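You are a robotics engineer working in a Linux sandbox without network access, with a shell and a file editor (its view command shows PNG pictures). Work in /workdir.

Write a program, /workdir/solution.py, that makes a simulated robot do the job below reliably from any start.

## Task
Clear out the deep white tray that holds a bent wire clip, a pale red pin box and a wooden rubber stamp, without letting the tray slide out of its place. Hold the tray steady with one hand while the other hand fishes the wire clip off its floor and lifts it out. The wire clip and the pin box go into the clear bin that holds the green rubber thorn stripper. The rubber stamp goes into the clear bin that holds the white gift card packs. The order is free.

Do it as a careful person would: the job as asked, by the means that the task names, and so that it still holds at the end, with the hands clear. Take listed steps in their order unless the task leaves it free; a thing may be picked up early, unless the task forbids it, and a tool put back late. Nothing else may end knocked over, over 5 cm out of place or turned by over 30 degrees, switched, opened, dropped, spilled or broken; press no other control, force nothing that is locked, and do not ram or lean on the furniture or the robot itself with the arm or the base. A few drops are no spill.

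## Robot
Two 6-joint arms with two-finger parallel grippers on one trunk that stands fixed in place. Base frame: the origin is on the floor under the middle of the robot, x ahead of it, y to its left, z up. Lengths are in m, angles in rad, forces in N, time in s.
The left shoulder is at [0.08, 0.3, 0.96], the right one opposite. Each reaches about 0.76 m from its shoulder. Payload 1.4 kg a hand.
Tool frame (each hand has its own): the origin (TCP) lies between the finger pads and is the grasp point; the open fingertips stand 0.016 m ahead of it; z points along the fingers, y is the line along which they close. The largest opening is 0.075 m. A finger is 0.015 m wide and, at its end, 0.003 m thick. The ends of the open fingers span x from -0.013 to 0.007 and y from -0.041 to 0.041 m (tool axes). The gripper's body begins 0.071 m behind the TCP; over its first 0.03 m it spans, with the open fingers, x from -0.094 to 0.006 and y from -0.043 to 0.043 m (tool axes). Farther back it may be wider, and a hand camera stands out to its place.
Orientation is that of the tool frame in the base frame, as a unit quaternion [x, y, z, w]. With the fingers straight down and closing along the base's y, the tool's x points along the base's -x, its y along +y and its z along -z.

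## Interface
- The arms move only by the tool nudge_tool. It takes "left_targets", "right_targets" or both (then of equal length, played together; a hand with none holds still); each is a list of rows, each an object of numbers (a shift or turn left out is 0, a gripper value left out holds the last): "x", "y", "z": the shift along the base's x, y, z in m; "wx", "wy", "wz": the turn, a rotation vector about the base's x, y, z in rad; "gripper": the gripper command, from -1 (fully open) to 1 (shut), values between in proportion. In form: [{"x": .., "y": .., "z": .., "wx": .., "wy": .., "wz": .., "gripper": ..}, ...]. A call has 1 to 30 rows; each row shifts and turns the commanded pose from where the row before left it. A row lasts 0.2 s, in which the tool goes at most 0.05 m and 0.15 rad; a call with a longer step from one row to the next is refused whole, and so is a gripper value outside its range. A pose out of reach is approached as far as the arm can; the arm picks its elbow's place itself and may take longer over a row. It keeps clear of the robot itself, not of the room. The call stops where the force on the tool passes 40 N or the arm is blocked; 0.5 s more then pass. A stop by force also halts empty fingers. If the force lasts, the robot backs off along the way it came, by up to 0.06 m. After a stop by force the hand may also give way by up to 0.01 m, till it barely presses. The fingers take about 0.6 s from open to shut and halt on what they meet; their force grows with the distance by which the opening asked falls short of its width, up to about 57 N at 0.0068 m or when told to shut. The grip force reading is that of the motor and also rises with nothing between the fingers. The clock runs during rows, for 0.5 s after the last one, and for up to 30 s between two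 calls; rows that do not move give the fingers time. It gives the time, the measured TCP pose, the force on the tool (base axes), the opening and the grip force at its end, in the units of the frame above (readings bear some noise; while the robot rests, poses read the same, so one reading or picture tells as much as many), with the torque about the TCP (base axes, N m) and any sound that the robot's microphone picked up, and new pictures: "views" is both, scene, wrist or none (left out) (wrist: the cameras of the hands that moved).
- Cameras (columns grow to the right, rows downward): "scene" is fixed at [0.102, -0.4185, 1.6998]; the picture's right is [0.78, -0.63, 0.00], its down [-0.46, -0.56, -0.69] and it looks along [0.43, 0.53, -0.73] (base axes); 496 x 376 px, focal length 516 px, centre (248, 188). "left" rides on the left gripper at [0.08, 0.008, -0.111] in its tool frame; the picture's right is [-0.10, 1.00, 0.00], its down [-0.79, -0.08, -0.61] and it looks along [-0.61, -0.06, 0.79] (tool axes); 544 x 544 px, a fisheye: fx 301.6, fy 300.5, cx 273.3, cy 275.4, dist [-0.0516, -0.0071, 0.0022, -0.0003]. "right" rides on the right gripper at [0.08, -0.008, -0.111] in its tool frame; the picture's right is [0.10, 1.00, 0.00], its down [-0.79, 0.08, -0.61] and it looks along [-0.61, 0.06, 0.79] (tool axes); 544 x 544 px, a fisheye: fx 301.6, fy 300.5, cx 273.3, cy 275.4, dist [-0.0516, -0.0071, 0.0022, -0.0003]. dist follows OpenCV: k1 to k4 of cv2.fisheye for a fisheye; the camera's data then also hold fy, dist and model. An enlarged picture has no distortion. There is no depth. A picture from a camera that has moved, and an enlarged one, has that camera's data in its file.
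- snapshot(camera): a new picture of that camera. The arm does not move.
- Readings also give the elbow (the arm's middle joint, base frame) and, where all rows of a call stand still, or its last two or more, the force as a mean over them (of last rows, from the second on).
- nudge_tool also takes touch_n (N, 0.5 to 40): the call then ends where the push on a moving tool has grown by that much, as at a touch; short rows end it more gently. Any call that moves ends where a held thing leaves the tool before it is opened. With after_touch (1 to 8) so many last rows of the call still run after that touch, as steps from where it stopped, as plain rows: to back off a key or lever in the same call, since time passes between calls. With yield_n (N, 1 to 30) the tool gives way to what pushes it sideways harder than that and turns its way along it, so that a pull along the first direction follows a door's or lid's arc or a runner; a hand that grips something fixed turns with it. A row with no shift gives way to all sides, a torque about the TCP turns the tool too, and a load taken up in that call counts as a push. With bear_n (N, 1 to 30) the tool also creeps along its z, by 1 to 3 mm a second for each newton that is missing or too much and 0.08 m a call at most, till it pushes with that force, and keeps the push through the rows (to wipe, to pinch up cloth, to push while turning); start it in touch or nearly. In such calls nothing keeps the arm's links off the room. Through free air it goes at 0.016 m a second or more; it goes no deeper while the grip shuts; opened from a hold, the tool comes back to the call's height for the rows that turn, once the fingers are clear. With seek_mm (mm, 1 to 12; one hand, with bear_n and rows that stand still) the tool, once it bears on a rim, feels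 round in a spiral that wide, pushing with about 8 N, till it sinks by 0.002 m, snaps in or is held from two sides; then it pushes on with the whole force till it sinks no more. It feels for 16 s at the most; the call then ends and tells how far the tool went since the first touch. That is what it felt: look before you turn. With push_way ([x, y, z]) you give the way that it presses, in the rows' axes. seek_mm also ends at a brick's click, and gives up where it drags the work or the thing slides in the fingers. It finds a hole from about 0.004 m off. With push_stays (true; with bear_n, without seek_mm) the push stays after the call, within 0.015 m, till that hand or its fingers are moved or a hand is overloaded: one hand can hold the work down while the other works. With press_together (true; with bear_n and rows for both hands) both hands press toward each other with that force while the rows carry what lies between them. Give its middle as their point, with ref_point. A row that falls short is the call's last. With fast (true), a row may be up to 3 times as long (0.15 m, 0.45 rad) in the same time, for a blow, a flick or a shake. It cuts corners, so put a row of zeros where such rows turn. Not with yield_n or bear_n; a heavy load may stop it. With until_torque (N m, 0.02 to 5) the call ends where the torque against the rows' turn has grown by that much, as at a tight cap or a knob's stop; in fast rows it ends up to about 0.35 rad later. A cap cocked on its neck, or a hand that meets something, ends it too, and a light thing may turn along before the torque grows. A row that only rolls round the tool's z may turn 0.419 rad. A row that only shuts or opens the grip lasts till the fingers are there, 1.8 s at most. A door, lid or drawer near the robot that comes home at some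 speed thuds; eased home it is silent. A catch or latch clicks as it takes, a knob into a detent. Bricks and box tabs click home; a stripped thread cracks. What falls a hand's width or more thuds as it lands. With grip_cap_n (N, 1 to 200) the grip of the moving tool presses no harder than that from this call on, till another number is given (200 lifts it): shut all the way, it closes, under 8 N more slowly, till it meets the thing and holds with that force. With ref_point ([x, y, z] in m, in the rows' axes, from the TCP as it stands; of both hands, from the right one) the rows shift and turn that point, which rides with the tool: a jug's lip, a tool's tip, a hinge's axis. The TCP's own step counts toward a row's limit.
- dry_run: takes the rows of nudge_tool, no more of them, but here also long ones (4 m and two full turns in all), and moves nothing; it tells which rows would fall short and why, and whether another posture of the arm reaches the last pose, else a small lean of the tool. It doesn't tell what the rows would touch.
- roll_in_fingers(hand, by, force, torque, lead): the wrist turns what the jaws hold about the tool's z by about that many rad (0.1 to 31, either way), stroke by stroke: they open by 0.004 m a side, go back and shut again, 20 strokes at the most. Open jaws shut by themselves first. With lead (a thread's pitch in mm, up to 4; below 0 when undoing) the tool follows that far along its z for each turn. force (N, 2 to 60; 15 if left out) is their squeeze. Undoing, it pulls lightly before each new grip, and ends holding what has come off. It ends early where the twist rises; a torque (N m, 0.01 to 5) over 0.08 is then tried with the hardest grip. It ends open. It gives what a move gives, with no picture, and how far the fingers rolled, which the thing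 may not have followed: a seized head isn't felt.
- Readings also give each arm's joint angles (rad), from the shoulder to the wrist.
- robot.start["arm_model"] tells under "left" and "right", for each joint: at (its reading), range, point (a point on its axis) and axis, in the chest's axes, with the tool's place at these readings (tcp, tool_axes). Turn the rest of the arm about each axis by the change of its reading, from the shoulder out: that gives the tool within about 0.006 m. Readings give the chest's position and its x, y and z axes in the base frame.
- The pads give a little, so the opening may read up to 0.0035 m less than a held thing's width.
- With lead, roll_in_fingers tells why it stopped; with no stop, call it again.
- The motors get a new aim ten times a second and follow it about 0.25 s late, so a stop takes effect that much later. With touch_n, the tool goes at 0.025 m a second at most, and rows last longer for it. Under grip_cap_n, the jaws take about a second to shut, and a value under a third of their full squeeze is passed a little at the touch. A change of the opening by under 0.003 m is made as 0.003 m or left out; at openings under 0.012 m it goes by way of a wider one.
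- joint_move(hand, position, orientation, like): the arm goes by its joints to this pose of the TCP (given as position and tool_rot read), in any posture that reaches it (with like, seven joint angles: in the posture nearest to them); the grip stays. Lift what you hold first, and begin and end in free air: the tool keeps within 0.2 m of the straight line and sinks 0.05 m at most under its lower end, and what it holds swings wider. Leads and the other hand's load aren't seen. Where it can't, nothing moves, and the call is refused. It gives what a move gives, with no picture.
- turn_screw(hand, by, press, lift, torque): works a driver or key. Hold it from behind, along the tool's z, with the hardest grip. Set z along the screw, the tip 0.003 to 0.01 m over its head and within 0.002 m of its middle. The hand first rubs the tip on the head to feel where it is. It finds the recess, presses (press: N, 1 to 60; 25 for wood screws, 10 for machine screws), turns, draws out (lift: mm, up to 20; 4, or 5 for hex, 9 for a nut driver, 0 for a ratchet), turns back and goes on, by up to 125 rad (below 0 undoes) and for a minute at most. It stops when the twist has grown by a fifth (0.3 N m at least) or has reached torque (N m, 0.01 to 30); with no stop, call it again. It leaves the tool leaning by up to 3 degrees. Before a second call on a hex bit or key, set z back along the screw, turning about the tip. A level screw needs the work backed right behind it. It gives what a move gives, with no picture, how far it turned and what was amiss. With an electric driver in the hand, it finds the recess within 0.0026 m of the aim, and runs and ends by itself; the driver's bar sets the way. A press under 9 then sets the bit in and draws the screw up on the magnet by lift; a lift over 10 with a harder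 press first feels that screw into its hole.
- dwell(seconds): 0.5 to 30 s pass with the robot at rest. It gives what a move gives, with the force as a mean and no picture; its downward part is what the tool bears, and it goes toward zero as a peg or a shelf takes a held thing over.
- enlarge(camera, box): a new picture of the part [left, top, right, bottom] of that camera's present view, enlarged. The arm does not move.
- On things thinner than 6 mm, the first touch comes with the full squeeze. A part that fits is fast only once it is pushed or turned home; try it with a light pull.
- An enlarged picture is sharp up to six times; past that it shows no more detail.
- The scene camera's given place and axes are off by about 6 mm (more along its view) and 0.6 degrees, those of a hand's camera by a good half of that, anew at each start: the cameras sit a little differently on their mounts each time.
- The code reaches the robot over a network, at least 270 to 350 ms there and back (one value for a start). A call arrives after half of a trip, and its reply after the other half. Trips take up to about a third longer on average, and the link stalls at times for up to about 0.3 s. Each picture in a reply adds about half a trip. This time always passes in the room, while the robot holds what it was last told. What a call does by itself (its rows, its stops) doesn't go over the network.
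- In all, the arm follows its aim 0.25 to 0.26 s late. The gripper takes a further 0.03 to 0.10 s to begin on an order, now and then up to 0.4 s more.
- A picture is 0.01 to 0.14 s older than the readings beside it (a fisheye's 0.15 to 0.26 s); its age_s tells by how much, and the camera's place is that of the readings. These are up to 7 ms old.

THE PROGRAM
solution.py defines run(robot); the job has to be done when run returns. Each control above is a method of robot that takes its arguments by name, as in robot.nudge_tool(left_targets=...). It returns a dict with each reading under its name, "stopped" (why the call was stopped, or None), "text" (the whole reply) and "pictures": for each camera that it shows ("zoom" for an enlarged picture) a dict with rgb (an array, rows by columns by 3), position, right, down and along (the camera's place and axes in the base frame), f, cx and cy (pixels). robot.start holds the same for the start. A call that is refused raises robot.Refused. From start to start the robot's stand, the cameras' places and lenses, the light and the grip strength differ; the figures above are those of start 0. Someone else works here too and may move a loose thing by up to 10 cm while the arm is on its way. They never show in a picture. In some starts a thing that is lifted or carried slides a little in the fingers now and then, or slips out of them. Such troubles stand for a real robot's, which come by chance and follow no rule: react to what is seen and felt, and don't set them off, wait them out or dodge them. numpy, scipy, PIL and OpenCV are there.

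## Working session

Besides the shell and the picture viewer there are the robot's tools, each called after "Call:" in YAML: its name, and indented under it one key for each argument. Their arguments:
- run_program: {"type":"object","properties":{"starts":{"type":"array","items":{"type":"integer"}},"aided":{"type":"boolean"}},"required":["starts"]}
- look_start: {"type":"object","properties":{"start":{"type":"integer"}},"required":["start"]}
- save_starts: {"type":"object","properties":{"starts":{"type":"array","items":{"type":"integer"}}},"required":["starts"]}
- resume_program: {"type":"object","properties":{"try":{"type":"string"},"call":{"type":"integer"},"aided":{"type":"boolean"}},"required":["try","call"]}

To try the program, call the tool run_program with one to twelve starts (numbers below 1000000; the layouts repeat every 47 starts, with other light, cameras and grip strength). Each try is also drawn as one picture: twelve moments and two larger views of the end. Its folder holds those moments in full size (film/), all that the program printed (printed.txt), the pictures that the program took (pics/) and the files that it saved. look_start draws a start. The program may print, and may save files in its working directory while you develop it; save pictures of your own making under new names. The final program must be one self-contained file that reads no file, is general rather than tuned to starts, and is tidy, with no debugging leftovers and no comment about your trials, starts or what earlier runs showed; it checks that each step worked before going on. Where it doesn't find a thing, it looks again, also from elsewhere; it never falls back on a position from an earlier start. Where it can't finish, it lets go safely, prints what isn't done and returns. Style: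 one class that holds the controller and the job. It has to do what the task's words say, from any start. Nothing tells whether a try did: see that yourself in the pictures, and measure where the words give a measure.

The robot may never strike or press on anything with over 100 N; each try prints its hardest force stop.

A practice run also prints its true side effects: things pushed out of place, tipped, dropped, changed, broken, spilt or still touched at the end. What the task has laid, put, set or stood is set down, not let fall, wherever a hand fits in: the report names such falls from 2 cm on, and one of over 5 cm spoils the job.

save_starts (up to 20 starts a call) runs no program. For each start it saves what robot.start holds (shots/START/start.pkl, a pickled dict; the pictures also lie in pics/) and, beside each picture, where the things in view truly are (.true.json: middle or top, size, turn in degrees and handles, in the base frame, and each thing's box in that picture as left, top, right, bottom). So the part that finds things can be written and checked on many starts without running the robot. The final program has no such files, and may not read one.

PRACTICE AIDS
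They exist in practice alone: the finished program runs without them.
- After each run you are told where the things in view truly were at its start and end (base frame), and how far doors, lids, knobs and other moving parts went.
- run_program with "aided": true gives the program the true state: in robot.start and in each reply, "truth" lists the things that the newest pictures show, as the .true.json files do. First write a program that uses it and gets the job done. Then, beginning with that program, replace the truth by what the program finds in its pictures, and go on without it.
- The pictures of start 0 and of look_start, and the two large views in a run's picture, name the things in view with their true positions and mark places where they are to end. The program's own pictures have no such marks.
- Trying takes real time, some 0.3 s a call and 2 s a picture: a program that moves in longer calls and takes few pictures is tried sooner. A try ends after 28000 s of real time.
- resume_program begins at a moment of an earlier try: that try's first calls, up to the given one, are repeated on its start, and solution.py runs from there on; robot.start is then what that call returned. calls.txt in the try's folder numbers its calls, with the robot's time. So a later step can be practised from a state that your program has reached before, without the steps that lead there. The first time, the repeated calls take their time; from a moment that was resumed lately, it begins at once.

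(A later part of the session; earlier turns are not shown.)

```bash
cd /workdir; cat src/a_geo.py src/b_things.py src/c_pic.py
```

```text
"""Clears a tray into two bins with a two-armed robot.

The scene camera finds the tray, the bins and the things.  The tray's rim, seen by a hand's
camera, tells where that hand truly is.  Grips and places are chosen against a model of the
hand and of all that stands near.  Lengths are in m; headings and tilts are in degrees.
"""
from types import SimpleNamespace

import cv2
import numpy as np
from scipy import ndimage
from scipy.spatial import ConvexHull, cKDTree
from scipy.spatial.transform import Rotation

inv = np.linalg.inv
norm = np.linalg.norm
UP = np.array([0.0, 0.0, 1.0])

TABLE = 0.900
FLOOR = TABLE + 0.004
SAFE_HEIGHT = TABLE + 0.115
WORK_MIDDLE, WORK_REACH = np.array([0.6, 0.0]), np.array([0.13, 0.38])
# Containers: half the size of the rim, its height, the slope of the walls, and the colours of what they hold.
TRAY = dict(name="tray", half=np.array([0.0742, 0.1217]), rim=TABLE + 0.070, lean=0.15, marks=("red", "wood"))
TOOL_BIN = dict(name="bin with the thorn stripper", half=np.array([0.0988, 0.0718]), rim=TABLE + 0.067, lean=0.05,
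                marks=("green",))
CARD_BIN = dict(name="bin with the gift cards", half=np.array([0.0938, 0.0663]), rim=TABLE + 0.067, lean=0.05,
                marks=("cream",))
CORNER = 0.017
BEAD = 0.0022

FULL_OPENING = 0.075
EMPTY = 0.0006  # shut fingers that read less than this hold nothing
HOME = np.array([0, 0.8, 1.2, 0.5, 1.57, 0])  # joint angles in the middle of the work
STRETCH = np.array([0, 0, 0.42, 0, 0, 0])  # the elbow stays this far from straight
SPARE = 0.12  # and every joint, if it can, this far from its end
# A finger from its tip back: tool z, tool x of its sloping edge, thickness.  Its other edge is straight.
FINGER = np.array([[0.016, -0.0080, 0.0025], [0.0087, -0.0105, 0.0026], [0.0027, -0.0161, 0.0037],
                   [-0.0033, -0.0204, 0.0047], [-0.0113, -0.0256, 0.0062], [-0.0193, -0.0310, 0.0090],
                   [-0.0273, -0.0362, 0.0124], [-0.0353, -0.0419, 0.0157], [-0.0433, -0.0475, 0.0191],
                   [-0.0513, -0.0562, 0.0223], [-0.0600, -0.0700, 0.0250], [-0.0710, -0.0800, 0.0250]])
FINGER_EDGE, FINGER_TIP = 0.0064, 0.016


# ---------------------------------------------------------------- poses (4 x 4, or stacks of them)

def turn(vector):
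    vector = np.asarray(vector, float)
    matrices = Rotation.from_rotvec(vector.reshape(-1, 3)).as_matrix()
    return matrices.reshape(vector.shape[:-1] + (3, 3))


def pose(position, rotation=np.eye(3)):
    position = np.asarray(position, float)
    result = np.zeros(np.broadcast_shapes(position.shape[:-1], rotation.shape[:-2]) + (4, 4))
    result[..., :3, :3], result[..., :3, 3], result[..., 3, 3] = rotation, position, 1
    return result


def about_z(degrees):
    return turn(np.radians(degrees)[..., None] * UP)


def tool_axes(heading, tilt, roll=0.0):
    """Fingers leaning forward from straight down by tilt, toward heading."""
    lean = turn(np.radians(tilt)[..., None] * np.array([0, -1, 0]))
    return about_z(heading) @ lean @ np.diag([-1.0, 1.0, -1.0]) @ about_z(roll)


def carry(frame, points):
    return points @ np.swapaxes(frame[..., :3, :3], -1, -2) + frame[..., None, :3, 3]


def nudged(frame, step):
    """The frame shifted by step[:3] and turned about its own origin by step[3:]."""
    return pose(frame[..., :3, 3] + step[..., :3], turn(step[..., 3:]) @ frame[..., :3, :3])


def raised(frame, height):
    return pose(frame[..., :3, 3] + np.asarray(height)[..., None] * UP, frame[..., :3, :3])


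def step_between(start, end):
    rotation = end[..., :3, :3] @ np.swapaxes(start[..., :3, :3], -1, -2)
    vector = Rotation.from_matrix(rotation.reshape(-1, 3, 3)).as_rotvec()
    shift = end[..., :3, 3] - start[..., :3, 3]
    return np.concatenate([shift, vector.reshape(shift.shape)], -1)


def yaw_of(frame):
    return np.degrees(np.arctan2(frame[..., 1, 0], frame[..., 0, 0]))


def grid(*axes):
    return np.stack(np.meshgrid(*axes, indexing="ij"), -1).reshape(-1, len(axes))


def resample(line, spacing):
    lengths = np.r_[0, np.cumsum(norm(np.diff(line, axis=0), axis=1))]
    stops = np.linspace(0, lengths[-1], int(lengths[-1] / spacing) + 2)
    return np.column_stack([np.interp(stops, lengths, column) for column in line.T])


# ---------------------------------------------------------------- shapes, as points on them

def scatter(count):
    """Points in the unit cube, any leading run of which is spread evenly."""
    return np.arange(count)[:, None] * 1.2207440846 ** -np.arange(1.0, 4.0) % 1


def block(half, centre=(0, 0, 0), count=6000):
    """Rows of a surface point and its normal times the area that it stands for."""
    normals = np.vstack([np.eye(3), -np.eye(3)])[np.arange(count) % 6]
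    points = np.where(normals, normals, 2 * scatter(count)[np.arange(count) // 6] - 1) * half
    return np.hstack([points + centre, normals * 24 * np.prod(half) / half / count])


def lathe(profile, count):
    """As block, for a round thing about the z axis with this (radius, height) profile."""
    line = resample(np.insert(np.array(profile, float), 1, 0, 1), 0.0005)
    normals = np.cross([0, 1, 0], np.gradient(line, axis=0)) * line[:, :1] * 2 * np.pi * len(line) / count
    along, around, _ = scatter(count).T
    rows = np.stack([line, normals], 1)[(along * len(line)).astype(int)]
    return carry(pose(np.zeros(3), about_z(360 * around)), rows).reshape(-1, 6)


def resting_poses(points):
    """The poses in which a thing with its weight at the origin lies on the plane z = 0."""
    planes = ConvexHull(points).equations
    poses = []
    for *normal, offset in planes:
        normal = np.array(normal)
        stable = (planes[:, :3] @ (-offset * normal) + planes[:, 3]).max() < 2e-4
        if stable and all(other[2, :3] @ normal > -0.97 for other in poses):
            poses.append(pose(-offset * UP, Rotation.align_vectors([-UP], [normal])[0].as_matrix()))
    return np.array(poses)


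def make_thing(name, colour, skin, holds, middle, squeeze, radius=0.0):
    """Holds are the places to grip; middle is the centre of weight, which becomes the origin."""
    points = skin[:, :3] - middle
    directions = grid(*[np.arange(-3, 4)] * 3)
    corners = points[np.unique((directions @ points.T).argmax(1))]
    return SimpleNamespace(
        name=name, colour=colour, points=points, facets=skin[:, 3:], corners=corners,
        holds=np.array(holds) - middle, rests=raised(resting_poses(corners), radius),
        squeeze=squeeze, radius=radius, frame=None, former=[], doubted=np.zeros(3), tries=0,
        fallen=False, done=False)


def pin_box():
    holds = np.vstack([np.zeros((1, 3)), 0.007 * np.eye(3), -0.007 * np.eye(3)])
    return make_thing("pin box", "red", block([0.05, 0.02, 0.02]), holds, np.zeros(3), 15)


def rubber_stamp():
    handle = lathe([(0.0105, 0.020), (0.007, 0.028), (0.007, 0.044), (0.0135, 0.052), (0.0135, 0.070),
                    (0.008, 0.0775), (0.0, 0.078)], 3000)
    skin = np.hstack([block([0.031, 0.015, 0.0095], [0, 0, 0.0095], 3000), handle]).reshape(-1, 6)
    holds = [[0, 0, height] for height in (0.010, 0.034, 0.058, 0.063)]
    return make_thing("rubber stamp", "wood", skin, holds, np.array([0, 0, 0.026]), 30)


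def wire_clip():
    line = 0.001 * np.array([
        [33, 91, 5], [28, 86, 8], [22, 82, 12], [15, 78, 16.5], [9, 74.5, 21], [1.5, 74, 24], [-6.5, 76.5, 24],
        [-13, 79.5, 20], [-18.5, 83, 14.5], [-18.5, 81, 8], [-13, 75, 6], [-7.5, 68.5, 6.5], [-2.5, 62, 8],
        [1.5, 54.5, 7.5], [4.5, 46.5, 6], [6, 38.5, 5.7], [5.5, 30, 5.7], [1.5, 23, 6.2], [-6, 24, 6.7],
        [-10, 31.5, 7], [-10.5, 39.5, 8], [-8, 47, 10], [-3.5, 54, 12.5], [1, 61, 14], [3.5, 69, 13.5],
        [3, 77, 11.5], [0, 84, 8]])
    points = resample(line, 0.001)
    points = points[np.argsort(np.arange(len(points)) * 0.618034 % 1)]
    return make_thing("wire clip", "wire", points, points[:55], points.mean(0), 25, radius=0.0016)


def finger_points(openings):
    finger = []
    for z, sloping, thickness in resample(FINGER, 0.006):
        across = np.linspace(sloping, FINGER_EDGE, int((FINGER_EDGE - sloping) / 0.014) + 2)
        finger += [[x, thickness, z] for x in across] + [[FINGER_EDGE, 0, z]]
    finger = np.array(finger) + np.asarray(openings)[..., None, None] * [0, 0.5, 0]
    finger[..., 2] = np.minimum(finger[..., 2], FINGER_TIP - 0.23 * (finger[..., 0] - FINGER[0, 1]))
    return np.concatenate([finger, finger * [1, -1, 1]], -2)


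def hand_points(openings):
    """For each opening: points on the fingers, the gripper's body and the camera with its boom."""
    fingers = finger_points(openings)
    body = np.vstack([grid(np.linspace(-0.094, 0.006, 7), np.linspace(-0.047, 0.047, 7), [-0.072]),
                      grid([-0.075, -0.012], [-0.03, 0, 0.03], np.linspace(-0.16, -0.09, 5)),
                      grid(np.linspace(-0.01, 0.07, 10), [-0.012, 0.012], [-0.116]),
                      grid(np.linspace(0.072, 0.106, 4), np.linspace(-0.024, 0.024, 5), [-0.108, -0.124, -0.14])])
    return np.concatenate([fingers, np.broadcast_to(body, fingers.shape[:-2] + body.shape)], -2)


# ---------------------------------------------------------------- pictures

TABLE_SPOTS = grid(np.arange(0.48, 0.85, 0.004), np.arange(-0.45, 0.45, 0.004), [TABLE])


def view_of(picture, frame=None):
    """A picture with its camera; frame, where given, replaces the camera's reported place."""
    if frame is None:
        axes = np.column_stack([picture[key] for key in ("right", "down", "along")])
        frame = pose(picture["position"], Rotation.from_matrix(axes).as_matrix())
    view = SimpleNamespace(
        frame=frame, rgb=picture["rgb"].astype(np.float32),
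        focal=np.array([picture["f"], picture.get("fy", picture["f"])]),
        centre=np.array([picture["cx"], picture["cy"]]),
        fisheye=picture["dist"] if picture.get("model") == "fisheye" else None)
    if view.fisheye is not None:
        rows, columns = np.indices(view.rgb.shape[:2])
        radius = np.hypot(columns - view.centre[0], rows - view.centre[1])
        view.rgb[radius > 0.985 * view.focal[0]] = np.nan
    return view


def project(view, points):
    local = (points - view.frame[:3, 3]) @ view.frame[:3, :3]
    if view.fisheye is None:
        return local[..., :2] / np.maximum(local[..., 2:], 1e-3) * view.focal + view.centre
    radius = np.hypot(local[..., 0], local[..., 1]) + 1e-12
    angle = np.arctan2(radius, local[..., 2])
    bent = angle * np.polyval([*view.fisheye[::-1], 1.0], angle ** 2)
    return local[..., :2] * (bent / radius)[..., None] * view.focal + view.centre


def sample(image, pixels, outside=np.nan):
    flat = (pixels.reshape(-1, pixels.shape[-2], 2) - 0.5).astype(np.float32)
    values = cv2.remap(image, flat, None, cv2.INTER_LINEAR, borderValue=(outside,) * 3)
    return values.reshape(pixels.shape[:-1] + image.shape[2:])


def log_gray(rgb):
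    return np.log(rgb.mean(-1) + 12)


def chroma(rgb):
    """The log ratios red : green and green : blue."""
    logs = np.log(cv2.GaussianBlur(rgb, (0, 0), 0.8) + 8)
    return logs[..., :2] - logs[..., 1:]


def colour_cast(view, spots):
    """The commonest chroma at these spots of the table, whose top is neutral."""
    pixels = project(view, spots)
    light = sample(view.rgb.max(-1), pixels)
    usable = (light > 70) & (light < 245)
    counts, *edges = np.histogram2d(*sample(chroma(view.rgb), pixels)[usable].T, 121, [[-0.3025, 0.3025]] * 2)
    peak = np.unravel_index(ndimage.gaussian_filter(counts, 2).argmax(), counts.shape)
    return edges[0][list(peak)] + 0.0025


def level_plane(frame, half, cell):
    """A raster of points in the frame's x-y plane."""
    xs, ys = (np.arange(-round(h / cell), round(h / cell) + 1) * cell for h in half)
    return carry(frame, grid(xs, ys, [0.0])).reshape(len(xs), len(ys), 3)


def straight_edges(flat, axis, cell, length):
    """How much of this length (in cells) shows a line that runs across the axis."""
    ridge = ndimage.gaussian_filter1d(flat, max(0.0012 / cell, 0.8), axis, order=2)
    ridge = np.nan_to_num(ridge / (np.abs(ridge) + 0.015))
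    ridge = np.abs(ndimage.uniform_filter1d(ridge, round(0.03 / cell), 1 - axis))
    ridge = ndimage.uniform_filter1d(ridge, round(length), 1 - axis)
    return ndimage.gaussian_filter1d(ridge, 0.0015 / cell, axis) + 0.001


def find_outline(views, shape, centre, reach, yaws, cell, marks=(), others=()):
    """The level rectangle of straight edges that best matches a container's rim.

    It has to hold some of each of the marks (colours) and to keep clear of the others.
    """
    grays = [log_gray(view.rgb) for view in views]
    maps = [colours(view) for view in views] if marks else []
    spans = np.round(shape.half / cell).astype(int)
    inner = np.s_[spans[0]:-spans[0], spans[1]:-spans[1]]

    def covered(values):
        return ndimage.uniform_filter(values, 2 * spans)[inner] * 4 * shape.half.prod()

    best = SimpleNamespace(score=-np.inf)
    for yaw in yaws:
        axes = about_z(yaw)
        plane = level_plane(pose([*centre, shape.rim], axes), shape.half + np.abs(axes[:2, :2]) @ reach, cell)
        flats = [sample(gray, project(view, plane)) for view, gray in zip(views, grays)]
        centres = plane[inner]
        scores = 1.0 * (np.abs(centres[..., :2] - centre) <= reach).all(-1)
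        for axis in (0, 1):
            edges = np.mean([straight_edges(flat, axis, cell, 1.6 * spans[1 - axis]) for flat in flats], 0)
            scores *= (np.roll(edges, spans[axis], axis) * np.roll(edges, -spans[axis], axis))[inner] ** 0.25
        for mark in marks:
            shown = [sample(colour[mark], project(view, plane - 0.025 * UP), 0) for view, colour in zip(views, maps)]
            scores *= ramp(covered(np.mean(shown, 0)), 0, 0.0005)
        for other in others:
            scores *= covered(1.0 * inside(other, plane)) < 0.0004
        peak = np.unravel_index(scores.argmax(), scores.shape)
        if scores[peak] > best.score:
            best = SimpleNamespace(score=scores[peak], frame=pose(centres[peak], axes))
    return best


def rim_points():
    """Points along the middle of the tray's rolled rim, in the tray's frame."""
    angles = np.radians(grid([0, 90, 180, 270], np.linspace(1, 89, 10)).sum(1))
    outward = np.column_stack([np.cos(angles), np.sin(angles)])
    corners = np.sign(outward) * (TRAY["half"] - CORNER) + CORNER * outward
    return resample(np.pad(np.vstack([corners, corners[:1]]), [(0, 0), (0, 1)]), 0.005)[:-1]


def rim_evidence(view, gray, tray, span):
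    """How much each rim point's surroundings look like a bright bead, by sideways offset (px)."""
    points = carry(tray, rim_points())
    tangents = np.roll(points, -1, 0) - np.roll(points, 1, 0)
    tangents /= norm(tangents, axis=1, keepdims=True)
    pixels = project(view, points)
    along = project(view, points + 0.001 * tangents) - pixels
    scale = norm(along, axis=1, keepdims=True)
    along /= scale
    side = np.cross(tangents, points - view.frame[:3, 3])
    side *= BEAD * np.sign((side * np.cross(tangents, UP)).sum(1, keepdims=True)) / norm(side, axis=1, keepdims=True)
    across = along[:, ::-1] * [-1, 1]
    radius = ((project(view, points + side) - pixels) * across).sum(1, keepdims=True)
    across, radius = across * np.sign(radius), np.abs(radius)
    offsets = np.arange(-span, span + 0.01, 0.5)
    probe = (np.clip(0.35 * radius, 1.0, 2.5) * across)[:, None]
    table = 0
    for sign, weight in ((-1, 1.0), (1, 0.6)):
        edge = pixels[:, None] + across[:, None] * (offsets + sign * radius)[..., None]
        spots = [edge + (shift * np.clip(scale, 1, 3) * along)[:, None] for shift in (-1.2, 0, 1.2)]
        rise = sign * np.nan_to_num(np.mean([sample(gray, s - probe) - sample(gray, s + probe) for s in spots], 0))
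        table = table + weight * np.where(rise > 0, 1, 0.5) * rise / (np.abs(rise) + 0.1)
    moved = project(view, carry(nudged(tray, 1e-4 * np.eye(6)), rim_points()))
    return table, ((moved - pixels) * across).sum(-1).T / 1e-4


def fit_rim(view, tray, covariance, rng):
    """The step from the tray's expected pose to the one that the picture shows."""
    gray, precision = log_gray(view.rgb), inv(covariance)

    def evidence(table, offsets):
        columns = np.clip(2 * offsets + table.shape[1] // 2, 0, table.shape[1] - 1.001)
        whole, rows = columns.astype(int), np.arange(len(table))
        return table[rows, whole] + (table[rows, whole + 1] - table[rows, whole]) * (columns - whole)

    def climb(origin, steps, span, blurs):
        table, jacobian = rim_evidence(view, gray, nudged(tray, origin), span)
        for blur in blurs:
            soft = ndimage.gaussian_filter1d(ndimage.maximum_filter1d(table, int(2 * blur) | 1, 1), blur, 1)
            spread = np.linalg.cholesky(inv(jacobian.T @ jacobian / len(table) / (0.45 * blur) ** 2 + 4 * precision))
            for shrink in (1.0, 0.7, 0.5):
                trials = steps[:, None] + shrink * rng.normal(size=(len(steps), 30 if len(steps) < 99 else 1, 6)) @ spread.T
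                trials[:, 0] = steps
                scores = 100 * evidence(soft, (trials - origin) @ jacobian.T).mean(-1)
                scores -= 0.5 * (trials @ precision * trials).sum(-1)
                order = np.argsort(-scores.max(1))[:40]
                steps, scores = trials[order, scores.argmax(1)[order]], scores.max(1)[order]
        seen = evidence(table, (steps[0] - origin) @ jacobian.T) > 0.6
        return SimpleNamespace(steps=steps, step=steps[0], score=scores[0], jacobian=jacobian, seen=seen)

    guesses = 0.9 * rng.multivariate_normal(np.zeros(6), covariance, 8000)
    rough = climb(np.zeros(6), guesses, 80, (6, 5, 3, 2))
    starts = [np.zeros(6)]
    for step in rough.steps:
        if all(np.sqrt(np.mean((rough.jacobian @ (step - other)) ** 2)) > 3 for other in starts):
            starts.append(step)
    fits = []
    for step in starts[:5]:
        step = climb(step, np.tile(step, (4, 1)), 16, (5, 3, 2)).step
        fits.append(climb(step, np.tile(step, (4, 1)), 8, (2, 1, 0.5, 0.25)))
    return max(fits, key=lambda fit: fit.score)


def fit_fingers(views):
    """The shift of the open fingers from where these views, given in the tool's frame, expect them."""
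    z, sloping, thickness = FINGER[1:10].T
    points, outward = [], []
    for sign in (-1, 1):
        inner = np.full_like(z, sign * FULL_OPENING / 2)
        points += [np.column_stack([np.full_like(z, FINGER_EDGE), inner + sign * thickness, z]),
                   np.column_stack([sloping, inner, z]), [[FINGER_EDGE, sign * 0.039, 0.0127]] * 2]
        outward += [[[0, sign, 0]] * len(z), [[0, -sign, 0]] * len(z), [UP] * 2]
    points, outward = np.vstack(points), np.vstack(outward)
    shift = np.zeros(3)
    for cell, probe in ((0.0015, 0.0012), (0.0003, 0.0005)):
        shifts = shift + grid(*[np.arange(-8, 9) * cell] * 3)
        scores = -0.5 * (shifts ** 2).sum(1) / 0.01 ** 2
        for view in views:
            gray = cv2.GaussianBlur(log_gray(view.rgb), (0, 0), 0.7)
            outside, inside = (sample(gray, project(view, points + shifts[:, None] + sign * probe * outward))
                               for sign in (1, -1))
            scores += np.tanh(1.2 * np.nan_to_num(outside - inside)).sum(1)
        shift = shifts[scores.argmax()]
    return shift
```

```bash
cd /workdir; cat src/c_things.py src/d_arm.py
```

```text
# ---------------------------------------------------------------- finding things in pictures

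def ramp(values, low, high):
    return np.clip((values - low) / (high - low), 0, 1)


def disc(radius):
    return cv2.getStructuringElement(cv2.MORPH_ELLIPSE, (2 * int(min(radius, 36)) + 1,) * 2)


def colours(view):
    """For each pixel, from 0 to 1: how red, wooden, green, cream, tinted at all, and light it is."""
    rg, gb = np.moveaxis(chroma(view.rgb) - view.cast, -1, 0)
    gray = view.rgb.mean(-1)
    redness, brownness = rg - 1.5 * np.maximum(gb, 0), np.minimum(1.25 * rg, gb)
    red, light = ramp(redness, 0.1, 0.3), ramp(gray / np.nanpercentile(gray, 85), 0.35, 0.5)
    maps = dict(red=red, wood=ramp(brownness, 0.1, 0.2) * ramp(gb - 2.5 * rg, 0.1, 0) * (1 - red),
                green=ramp(-rg, 0.15, 0.3), tinted=ramp(np.abs(rg), 0.06, 0.14), light=light,
                cream=light * ramp(np.abs(gb - 0.05), 0.04, 0.02) * ramp(np.abs(rg - 0.02), 0.06, 0.04))
    return {name: np.nan_to_num(values).astype(np.float32) for name, values in maps.items()}


def evidence_of(thing, view, scale):
    """Above 0 where the picture looks like the thing, below 0 where it shows bare ground (scale: px per m)."""
    maps = colours(view)
    bare = maps["light"] * (1 - maps["tinted"])
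    if thing.colour != "wire":
        labelled = cv2.morphologyEx(maps[thing.colour], cv2.MORPH_CLOSE, disc(0.009 * scale))
        return labelled - 0.8 * bare * (1 - labelled)
    gray = np.nan_to_num(cv2.GaussianBlur(log_gray(view.rgb), (0, 0), 0.3 * thing.radius * scale))
    wide = disc(2.5 * thing.radius * scale + 1)
    dark, on_green = (cv2.morphologyEx(image, cv2.MORPH_BLACKHAT, wide) for image in (gray, maps["green"]))
    line = np.maximum(np.tanh(dark / 0.3) * (1 - maps["green"]), on_green)
    line *= (gray > 0) * (1 - maps["red"]) * (1 - maps["wood"])
    return line - 0.3 * bare * (1 - line)


def inside(container, points, margin=0.0):
    local = (points - container.frame[:3, 3]) @ container.frame[:3, :2]
    return (np.abs(local) < container.half - margin).all(-1)


def behind_wall(tray, eye, points, margin=BEAD):
    depth = tray.rim - points[..., 2:]
    crossing = points + (eye - points) * depth / np.maximum(eye[2] - points[..., 2:], 1e-3)
    return (depth[..., 0] > 0) & (inside(tray, points) != inside(tray, crossing, margin))


def fit_thing(thing, views, seeds, penalty, tray, rng, former=(), least=-1.0):
    """The pose near one of the seeds in which the thing's outline best matches the views.

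    A view that shows all of the thing there gives a match of about 1.  What the former
    views show there, which were taken while the thing was elsewhere, does not count.  A view
    that matches less than least is taken to be blocked, and has no say.
    """
    present, views = len(views), [*views, *former]

    def match(frames, images, count):
        points, matches = carry(frames, thing.points[:count]), []
        for view, image, distance in zip(views, images, distances):
            eye = view.frame[:3, 3]
            values = sample(image, project(view, points), 0) * ~behind_wall(tray, eye, points)
            if thing.facets.size:
                rays, facets = (points - eye) @ frames[:, :3, :3], thing.facets[:count]
                values = values * np.abs((rays * facets).sum(-1)) * (rays ** 2).sum(-1) ** -1.5
                values *= 2 * distance ** 2 / norm(facets, axis=1).mean()
            matches.append(values.mean(-1))
        return np.array(matches[:present]) - np.maximum(matches[present:] or 0, 0)

    def rate(frames, images, count):
        parts = np.array_split(frames, len(frames) // 2000 + 1)
        return np.concatenate([match(part, images, count).clip(least).mean(0) - penalty(part) for part in parts])

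    frames = seeds
    for blur, count, keep in ((0.005, 40, 150), (0.003, 80, 30), (0.0015, 300, 6), (0.0007, 800, 1)):
        distances = [norm(view.frame[:3, 3] - np.median(frames[:, :3, 3], 0)) for view in views]
        images = []
        for view, distance in zip(views, distances):
            scale = view.focal[0] / distance
            image = evidence_of(thing, view, scale)
            if thing.colour == "wire":
                image = ndimage.maximum_filter(image, int(blur * scale) | 1)
            images.append(cv2.GaussianBlur(image, (0, 0), 0.7 * blur * scale))
        scores = rate(frames, images, count)
        order = np.argsort(-scores)[:keep]
        frames, scores = frames[order], scores[order]
        for shrink in np.geomspace(1.2, 0.3, 8 if keep > 1 else 16):
            steps = rng.normal(size=(len(frames), max(12, 60 // keep), 6)) * shrink * blur * np.repeat([1, 25], 3)
            steps[:, ::2, 2:5] = 0
            steps[:, 0] = 0
            trials = nudged(frames[:, None], steps)
            scores = rate(trials.reshape(-1, 4, 4), images, count).reshape(len(frames), -1)
            frames = trials[np.arange(len(frames)), scores.argmax(1)]
    return SimpleNamespace(frame=frames[0], score=scores.max(), matches=match(frames, images, count)[:, 0])


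def lying_poses(thing, places, yaws):
    turned = pose(np.zeros(3), about_z(yaws))[:, None] @ thing.rests
    return (pose(places)[:, None] @ turned.reshape(-1, 4, 4)).reshape(-1, 4, 4)


def underside(thing, frames):
    return carry(frames, thing.corners)[..., 2].min(-1) - thing.radius


def lean_of(thing, frames):
    """The angle (rad) from the nearest of the thing's resting poses."""
    return np.arccos(np.minimum((frames[..., 2, :3] @ thing.rests[:, 2, :3].T).max(-1), 1))


def unrest(thing, frames):
    """A penalty for poses in which the thing does not simply lie on a floor."""
    gaps = underside(thing, frames) - FLOOR
    aloft = np.tanh(lean_of(thing, frames) / 0.12) + np.tanh(np.abs(gaps) / 0.005)
    return 0.08 * aloft + 20 * np.maximum(-gaps - 0.002, 0)


def contents_of(container, views, tray):
    """Points of whatever stands in a clear bin: the room that no view sees through to bare or green ground."""
    heights = np.arange(FLOOR + 0.003, container.rim + 0.028, 0.003)
    floor = level_plane(pose([*container.frame[:2, 3], 0], container.frame[:3, :3]), container.half - 0.004, 0.0015)
    room = floor + heights[:, None, None, None] * UP
    free = np.zeros(room.shape[:-1])
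    for view in views:
        hidden = behind_wall(tray, view.frame[:3, 3], room, -BEAD)
        gray = view.rgb.mean(-1)
        levels = sample(gray, project(view, room[0]))
        shown = ~hidden[0] & np.isfinite(levels)
        if shown.mean() < 0.1:
            continue
        cast, level = colour_cast(view, room[0][shown]), np.percentile(levels[shown], 60)
        rg, gb = np.moveaxis(cv2.GaussianBlur(chroma(view.rgb) - cast, (0, 0), 1.5), -1, 0)
        bare = ramp(gb, 0.022, 0.008) * ramp(np.maximum(-gb, np.abs(rg)), 0.05, 0.03) * ramp(gray / level, 0.5, 0.65)
        bare *= cv2.dilate(view.rgb.max(-1), np.ones((3, 3))) < 240
        bare = np.nan_to_num(np.maximum(bare, ramp(-rg, 0.4, 0.6))).astype(np.float32)
        free += sample(cv2.GaussianBlur(bare, (0, 0), 1.5), project(view, room), 0) * ~hidden
    solid = ndimage.binary_opening(np.pad(free < 0.7, 1, "edge"), np.ones((2, 3, 3)))[1:-1, 1:-1, 1:-1]
    parts = ndimage.label(solid)[0]
    return room[solid & (np.isin(parts, parts[:3]) | (np.bincount(parts.ravel())[parts] > 700))]


# ---------------------------------------------------------------- arm kinematics

def arm_chain(model, chest):
    moving = norm(model["axis"], axis=1) > 0.5
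    axes = np.array(model["axis"])[moving] @ chest[:3, :3].T
    tool = Rotation.from_matrix(np.transpose(model["tool_axes"])).as_matrix()
    return SimpleNamespace(
        moving=moving, zero=np.array(model["at"])[moving], limits=np.array(model["range"])[moving],
        axes=axes / norm(axes, axis=1, keepdims=True), tool=chest @ pose(model["tcp"], tool),
        points=carry(chest, np.array(model["point"])[moving]))


def corrected(chain, errors):
    """The chain with offsets of its six joints, of its stand and of its tool."""
    pivot = pose([*WORK_MIDDLE, TABLE])
    stand = nudged(pivot, errors[6:12]) @ inv(pivot)
    return SimpleNamespace(
        zero=chain.zero - errors[:6], limits=chain.limits, axes=chain.axes @ stand[:3, :3].T,
        points=carry(stand, chain.points), tool=stand @ chain.tool @ nudged(np.eye(4), errors[12:]))


def forward(chain, joints):
    """The tool's pose, its Jacobian, and the places of the joints."""
    frame, points, axes = np.eye(4), [], []
    for k, (point, axis) in enumerate(zip(chain.points, chain.axes)):
        rotation = turn((joints[..., k, None] - chain.zero[k]) * axis)
        frame = frame @ pose(point - rotation @ point, rotation)
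        points.append(frame[..., :3, :3] @ point + frame[..., :3, 3])
        axes.append(frame[..., :3, :3] @ axis)
    frame = frame @ chain.tool
    axes = np.stack(axes, -1)
    levers = np.cross(axes, frame[..., :3, 3:] - np.stack(points, -1), axis=-2)
    return frame, np.concatenate([levers, axes], -2), points


def inverse(chain, frames):
    """Joint angles for the tool poses, and by how much (rad) the tool then misses them.

    Near the ends of the joints the tool keeps its place and gives way by turning, most of all by leaning.
    """
    low, high = chain.limits[:, 0] + STRETCH, chain.limits[:, 1]
    joints = np.broadcast_to(HOME, frames.shape[:-2] + (6,))
    weights = np.zeros(frames.shape[:-2] + (6, 6))
    weights[..., :3, :3] = np.eye(3)
    for stiffness in np.geomspace(1, 0.1, 14):
        weights[..., 3:, 3:] = np.swapaxes(frames[..., :3, :3] * [0.3, 0.3 * stiffness ** 0.5, 0.3], -1, -2) * stiffness
        reached, jacobian, _ = forward(chain, joints)
        error, jacobian = weights @ step_between(reached, frames)[..., None], weights @ jacobian
        beyond = np.clip(joints, low + SPARE, high - SPARE) - joints
        springs = (0.5 * stiffness) ** 2 * (beyond != 0)
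        damping = (springs + 1e-6 + 0.3 * (error[..., :3, :] ** 2).sum(-2))[..., None] * np.eye(6)
        transposed = np.swapaxes(jacobian, -1, -2)
        step = np.linalg.solve(transposed @ jacobian + damping, transposed @ error + (springs * beyond)[..., None])
        joints = np.clip(joints + np.clip(step[..., 0], -0.7, 0.7), low, high)
    return joints, norm(step_between(forward(chain, joints)[0], frames) * np.repeat([20, 1], 3), axis=-1)


def reachable(chain, frames):
    return forward(chain, inverse(chain, frames)[0])[0]


def facing(chain, frame):
    """The heading from the shoulder to the frame."""
    x, y, _ = frame[:3, 3] - chain.points[0]
    return np.degrees(np.arctan2(y, x))
```

```bash
cd /workdir; cat src/e_plan.py
```

```text
# ---------------------------------------------------------------- choosing grips and places

CELL = 0.0015
MARGINS = CELL * np.array([0, 1, 2, 3, 4, 6, 8, 11])
GROUND = level_plane(pose([0.55, 0, 0]), (0.3, 0.6), CELL)


def cells_of(points):
    cells = np.clip(np.round((points[..., :2] - GROUND[0, 0, :2]) / CELL), 0, np.array(GROUND.shape[:2]) - 1)
    return tuple(np.moveaxis(cells.astype(int), -1, 0))


def cloud_of(thing):
    points = carry(thing.frame, thing.points)
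    return (points[:, None] + np.unique(thing.radius * grid([-1, 0, 1], [-1, 0, 1], [1]), axis=0)).reshape(-1, 3)


def apart_from(thing, points):
    """Those of the points that do not belong to the thing."""
    planes = ConvexHull(carry(thing.frame, thing.corners)).equations
    return points[(points @ planes[:, :3].T + planes[:, 3]).max(-1) > 0.005]


def ground_of(containers, clouds):
    """For each cell and margin: the top of the walls and clouds within that margin.  Floors are left out."""
    heights = np.zeros(GROUND.shape[:2], np.float32)
    for container in containers:
        local = np.abs((GROUND - container.frame[:3, 3]) @ container.frame[:3, :2]) - container.half + CORNER
        outward = norm(np.maximum(local, 0), axis=-1) + np.minimum(local.max(-1), 0) - CORNER
        wall = container.rim + BEAD + np.minimum(outward + BEAD, 0) / container.lean
        np.maximum(heights, wall, out=heights, where=(outward < BEAD) & (wall > FLOOR), casting="unsafe")
    for cloud in clouds:
        np.maximum.at(heights, cells_of(cloud), cloud[:, 2])
    return np.dstack([cv2.dilate(heights, disc(round(margin / CELL))) for margin in MARGINS])


def clearance(ground, points):
    """The least distance of each set of points from the ground; below 0 where they are in it."""
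    gaps = points[..., 2:].astype(np.float32) - ground[cells_of(points)]
    margins = MARGINS.astype(np.float32)
    return np.where(gaps > 0, np.hypot(gaps, margins), margins + 0.1 * gaps).min((-1, -2))


def side_room(ground, points):
    """How far each set of points is, sideways, from ground that rises well above them."""
    higher = ground[cells_of(points)] > points[..., 2:] + 0.012
    return np.where(higher.any(-2), MARGINS, 0.02).min(-1)


def room_score(gaps, enough):
    return np.minimum(gaps, enough) + 2 * np.minimum(gaps - 0.004, 0)


def reach_score(hand, tools):
    return -np.array([0.3, 0.05]) @ inverse(hand.model, raised(tools, np.array([[0], [0.045]])))[1]


def improve(rate, samples, scores, spread, groups, rng):
    """The best sample of each group, bettered by random steps, and its score."""
    leaders = [np.flatnonzero(groups == group) for group in np.unique(groups)]
    samples = np.array([samples[members[np.argsort(-scores[members])[np.arange(3) % len(members)]]]
                        for members in leaders])
    for shrink in np.geomspace(1, 0.25, 6):
        steps = rng.normal(size=(len(samples), 48, len(spread))) * spread * shrink
        steps[:, :3] = 0
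        trials = np.tile(samples, (1, 16, 1)) + steps
        scores = rate(trials.reshape(-1, len(spread))).reshape(len(samples), -1)
        samples = np.take_along_axis(trials, np.argsort(-scores)[:, :3, None], 1)
    return samples[:, 0], scores.max(1)


def pinch(thing, tools, openings):
    """The tool poses centred on what lies between the fingers, its width, and how sure a hold it gives."""
    local = carry(inv(tools) @ thing.frame, thing.points[:700])
    x, y, z = np.moveaxis(local, -1, 0)
    sloping = np.interp(-z, -FINGER[:, 0], FINGER[:, 1])
    depth = np.minimum(np.minimum(FINGER_EDGE - x, 0.8 * (x - sloping)), FINGER_TIP - 0.002 - z)
    between = (depth > -0.004) & (np.abs(y) < openings[:, None] / 2)
    reaches, worths, contacts = [], [], []
    for sign in (-1, 1):
        reach = np.where(between, sign * y, -0.01).max(-1, keepdims=True)
        worth = np.where(between, np.minimum(depth, 0.008) - 1.2 * (reach - sign * y), -0.03)
        weights = np.exp(worth / 0.0015)
        reaches.append(reach[:, 0])
        worths.append(0.0015 * np.log(weights.sum(-1)))
        contacts.append((weights[..., None] * local).sum(1) / weights.sum(1, keepdims=True))
    askew = norm((contacts[0] - contacts[1])[:, ::2], axis=1)
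    contact = carry(tools, np.mean(contacts, 0)[:, None])[:, 0]
    lever, sunk = norm(contact[:, :2] - thing.frame[:2, 3], axis=1), np.minimum(contact[:, 2] - tools[:, 2, 3], 0.008)
    centred = tools @ pose(np.outer(reaches[1] - reaches[0], [0, 0.5, 0]))
    return centred, sum(reaches) + 2 * thing.radius, np.minimum(*worths) - 0.3 * askew - 0.07 * lever + 0.12 * sunk


def plan_grips(hand, thing, sector, ground, ground_without, least_room, rng):
    """A good grip from each part of the sector of headings in which there is room for one, the best first."""
    def grips(samples):
        openings = np.clip(samples[:, 5], 0.016, FULL_OPENING)
        tools, widths, hold = pinch(thing, pose(samples[:, :3], tool_axes(samples[:, 3], samples[:, 4])), openings)
        return tools, openings, widths, hold

    def rate(samples):
        tools, openings, widths, hold = grips(samples)
        scores = hold + room_score((openings - widths) / 2, 0.012) * 0.3 - 0.02 * openings - 1
        fair = np.argsort(-scores)[:700]
        tools, openings, widths = tools[fair], openings[fair], widths[fair]
        points = carry(tools, hand_points(openings))
        closing = clearance(ground_without, carry(tools, finger_points((openings + widths) / 2)))
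        scores[fair] += 1 + room_score(np.minimum(clearance(ground, points), closing), 0.011)
        height = points[..., 2].min(-1) - FLOOR
        scores[fair] += 2 * np.minimum(height - 0.004, 0) + 0.2 * np.minimum(height, 0.014) + reach_score(hand, tools)
        return scores - 5e-5 * np.abs(samples[:, 4] - 35)

    count = 4000
    holds = carry(thing.frame, rng.choice(thing.holds, count)) + rng.normal(0, 0.003, (count, 3))
    holds[:, 2] = np.maximum(holds[:, 2], FLOOR + 0.018)
    headings = rng.uniform(*sector, count)
    samples = np.column_stack([holds, headings, rng.uniform(18, 48, count), rng.uniform(0.02, FULL_OPENING, count)])
    spread = [0.003, 0.003, 0.003, 5, 3, 0.005]
    samples, scores = improve(rate, samples, rate(samples), spread, (headings - headings.min()) // 24, rng)
    tools, openings, widths, _ = grips(samples)
    rooms = clearance(ground, carry(tools, hand_points(openings)))
    return [SimpleNamespace(tool=tools[k], heading=samples[k, 3], opening=openings[k], width=widths[k], score=scores[k])
            for k in np.argsort(-scores) if rooms[k] > least_room]


def plan_touch(hand, thing, ground_without):
    """The pose in which the tips of the shut fingers rest on top of the thing."""
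    cloud, points = cloud_of(thing), hand_points(0.0)
    top = cloud[(cloud[:, 2] - 0.5 * norm(cloud[:, :2] - thing.frame[:2, 3], axis=1)).argmax()]
    headings = facing(hand.model, thing.frame) + np.arange(-70, 71, 10)
    axes = tool_axes(*grid(headings, np.arange(15.0, 50, 5)).T)
    tools = pose(top - axes @ points[0], axes)
    scores = room_score(clearance(ground_without, carry(tools, points)), 0.011) + reach_score(hand, tools)
    return SimpleNamespace(tool=tools[scores.argmax()], opening=0.0, score=scores.max())


def lowest_points(thing, axes):
    """The thing's points, 4 mm apart, that are lowest when it is turned so."""
    points = thing.points[np.argsort(thing.points @ axes[2])]
    firsts = np.unique(np.round(points @ axes[:2].T / 0.004), axis=0, return_index=True)[1]
    return np.vstack([thing.corners, points[firsts]])


def floor_spots(container, spacing):
    return level_plane(container.frame, container.half - 0.025, spacing).reshape(-1, 3) * [1, 1, 0] + FLOOR * UP


def plan_place(hand, thing, held, opening, container, ground, later, rng):
    """The pose of the tool that sets the thing, held so, low and level in the container.

    Later, if given, is such a plan for the next thing: one of its good places is to stay free.
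    """
    def axes(heading, tilt, bank):
        return about_z(heading) @ turn(np.radians(bank)[..., None] * [1, 0, 0]) @ tool_axes(0.0, tilt) @ held[:3, :3]

    attitudes = grid(np.arange(15.0, 56), np.arange(-14.0, 15, 2))
    level, bank = attitudes[lean_of(thing, axes(0.0, *attitudes.T)).argmin()]
    bottom = lowest_points(thing, axes(0.0, level, bank))

    def places(samples):
        frames = pose(np.pad(samples[:, :2], [(0, 0), (0, 1)]), axes(samples[:, 2], samples[:, 3], bank))
        frames = raised(frames, FLOOR - underside(thing, frames))
        points = carry(frames, bottom)
        perch = np.maximum((ground[..., 0][cells_of(points)] - points[..., 2]).max(-1), 0)
        return raised(frames, perch), points + perch[:, None, None] * UP, perch

    def rate(samples):
        frames, points, perch = places(samples)
        scores = 0.02 * np.tanh(side_room(ground, points) / 0.012) - 0.8 * perch - 1
        scores += 0.004 * np.tanh(clearance(ground, points) / 0.006)
        scores -= 0.1 * np.maximum(lean_of(thing, frames) - 0.03, 0) + ~inside(container, frames[:, :3, 3])
        fair = np.argsort(-scores)[:max(600, len(scores) // 4)]
        tools = frames[fair] @ inv(held)
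        if later:
            local = carry(inv(later.frames), carry(frames[fair], thing.points[:30])[:, None])
            apart = (np.abs(local) - later.half).max(-1).min(-1)
            scores[fair] += (later.scores + np.minimum(apart - 0.014, 0)).max(-1)
        points = carry(tools, hand_points(opening))
        scores[fair] += 1 + room_score(clearance(ground, points), 0.009) + reach_score(hand, tools)
        scores[fair] += 2 * np.minimum(points[..., 2].min(-1) - FLOOR - 0.002, 0)
        return scores

    count = 8000
    spots = rng.choice(floor_spots(container, 0.002), count)[:, :2]
    headings = facing(hand.model, container.frame) + rng.uniform(-95, 95, count)
    samples = np.column_stack([spots, headings, np.clip(level + rng.normal(0, 3, count), 15, 60)])
    scores = rate(samples)
    good = np.argsort(-scores)[:100]
    leaders, ranks = improve(rate, samples, scores, [0.005, 0.005, 6, 2], (headings - headings.min()) // 32, rng)
    samples, scores = np.vstack([leaders, samples[good]]), np.r_[ranks, scores[good]]
    frames, _, perch = places(samples)
    best = scores.argmax()
    tool = frames[best] @ inv(held)
    sinks = np.linspace(0, perch[best], 12)
    gaps = clearance(ground, carry(raised(tool, -sinks), hand_points(opening)))
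    return SimpleNamespace(tool=tool, sink=sinks[gaps >= min(gaps[0], 0.003)].max(), score=scores[best],
                           frames=frames, scores=scores, half=np.abs(thing.corners).max(0))


def plan_wall_grip(hand, tray, opening, ground, avoid):
    """The pose of the tool that takes the tray's wall between the fingers, far from the points to avoid."""
    points = rim_points()
    straight = (np.abs(points[:, :2]) < tray.half - 0.03).any(1)
    along = (np.roll(points, -1, 0) - points)[straight][::2] @ tray.frame[:3, :3].T
    along /= norm(along, axis=1, keepdims=True)
    points = carry(tray.frame, points[straight][::2]) - 0.006 * UP + BEAD * np.cross(UP, along)
    headings = np.degrees(np.arctan2(along[:, 1], along[:, 0]))[:, None, None] + np.array([[0], [180]])
    axes = turn(tray.lean * along)[:, None, None] @ tool_axes(headings, np.arange(20.0, 50, 3))
    tools = pose(points[:, None, None], axes).reshape(-1, 4, 4)
    points = carry(tools, hand_points(opening))
    apart = cKDTree(avoid).query(points[:, ::3])[0].min(1)
    scores = room_score(clearance(ground, points), 0.008) + reach_score(hand, tools)
    scores += 0.02 * apart + np.minimum(apart - 0.04, 0)
    return SimpleNamespace(tool=tools[scores.argmax()], score=scores.max())
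```

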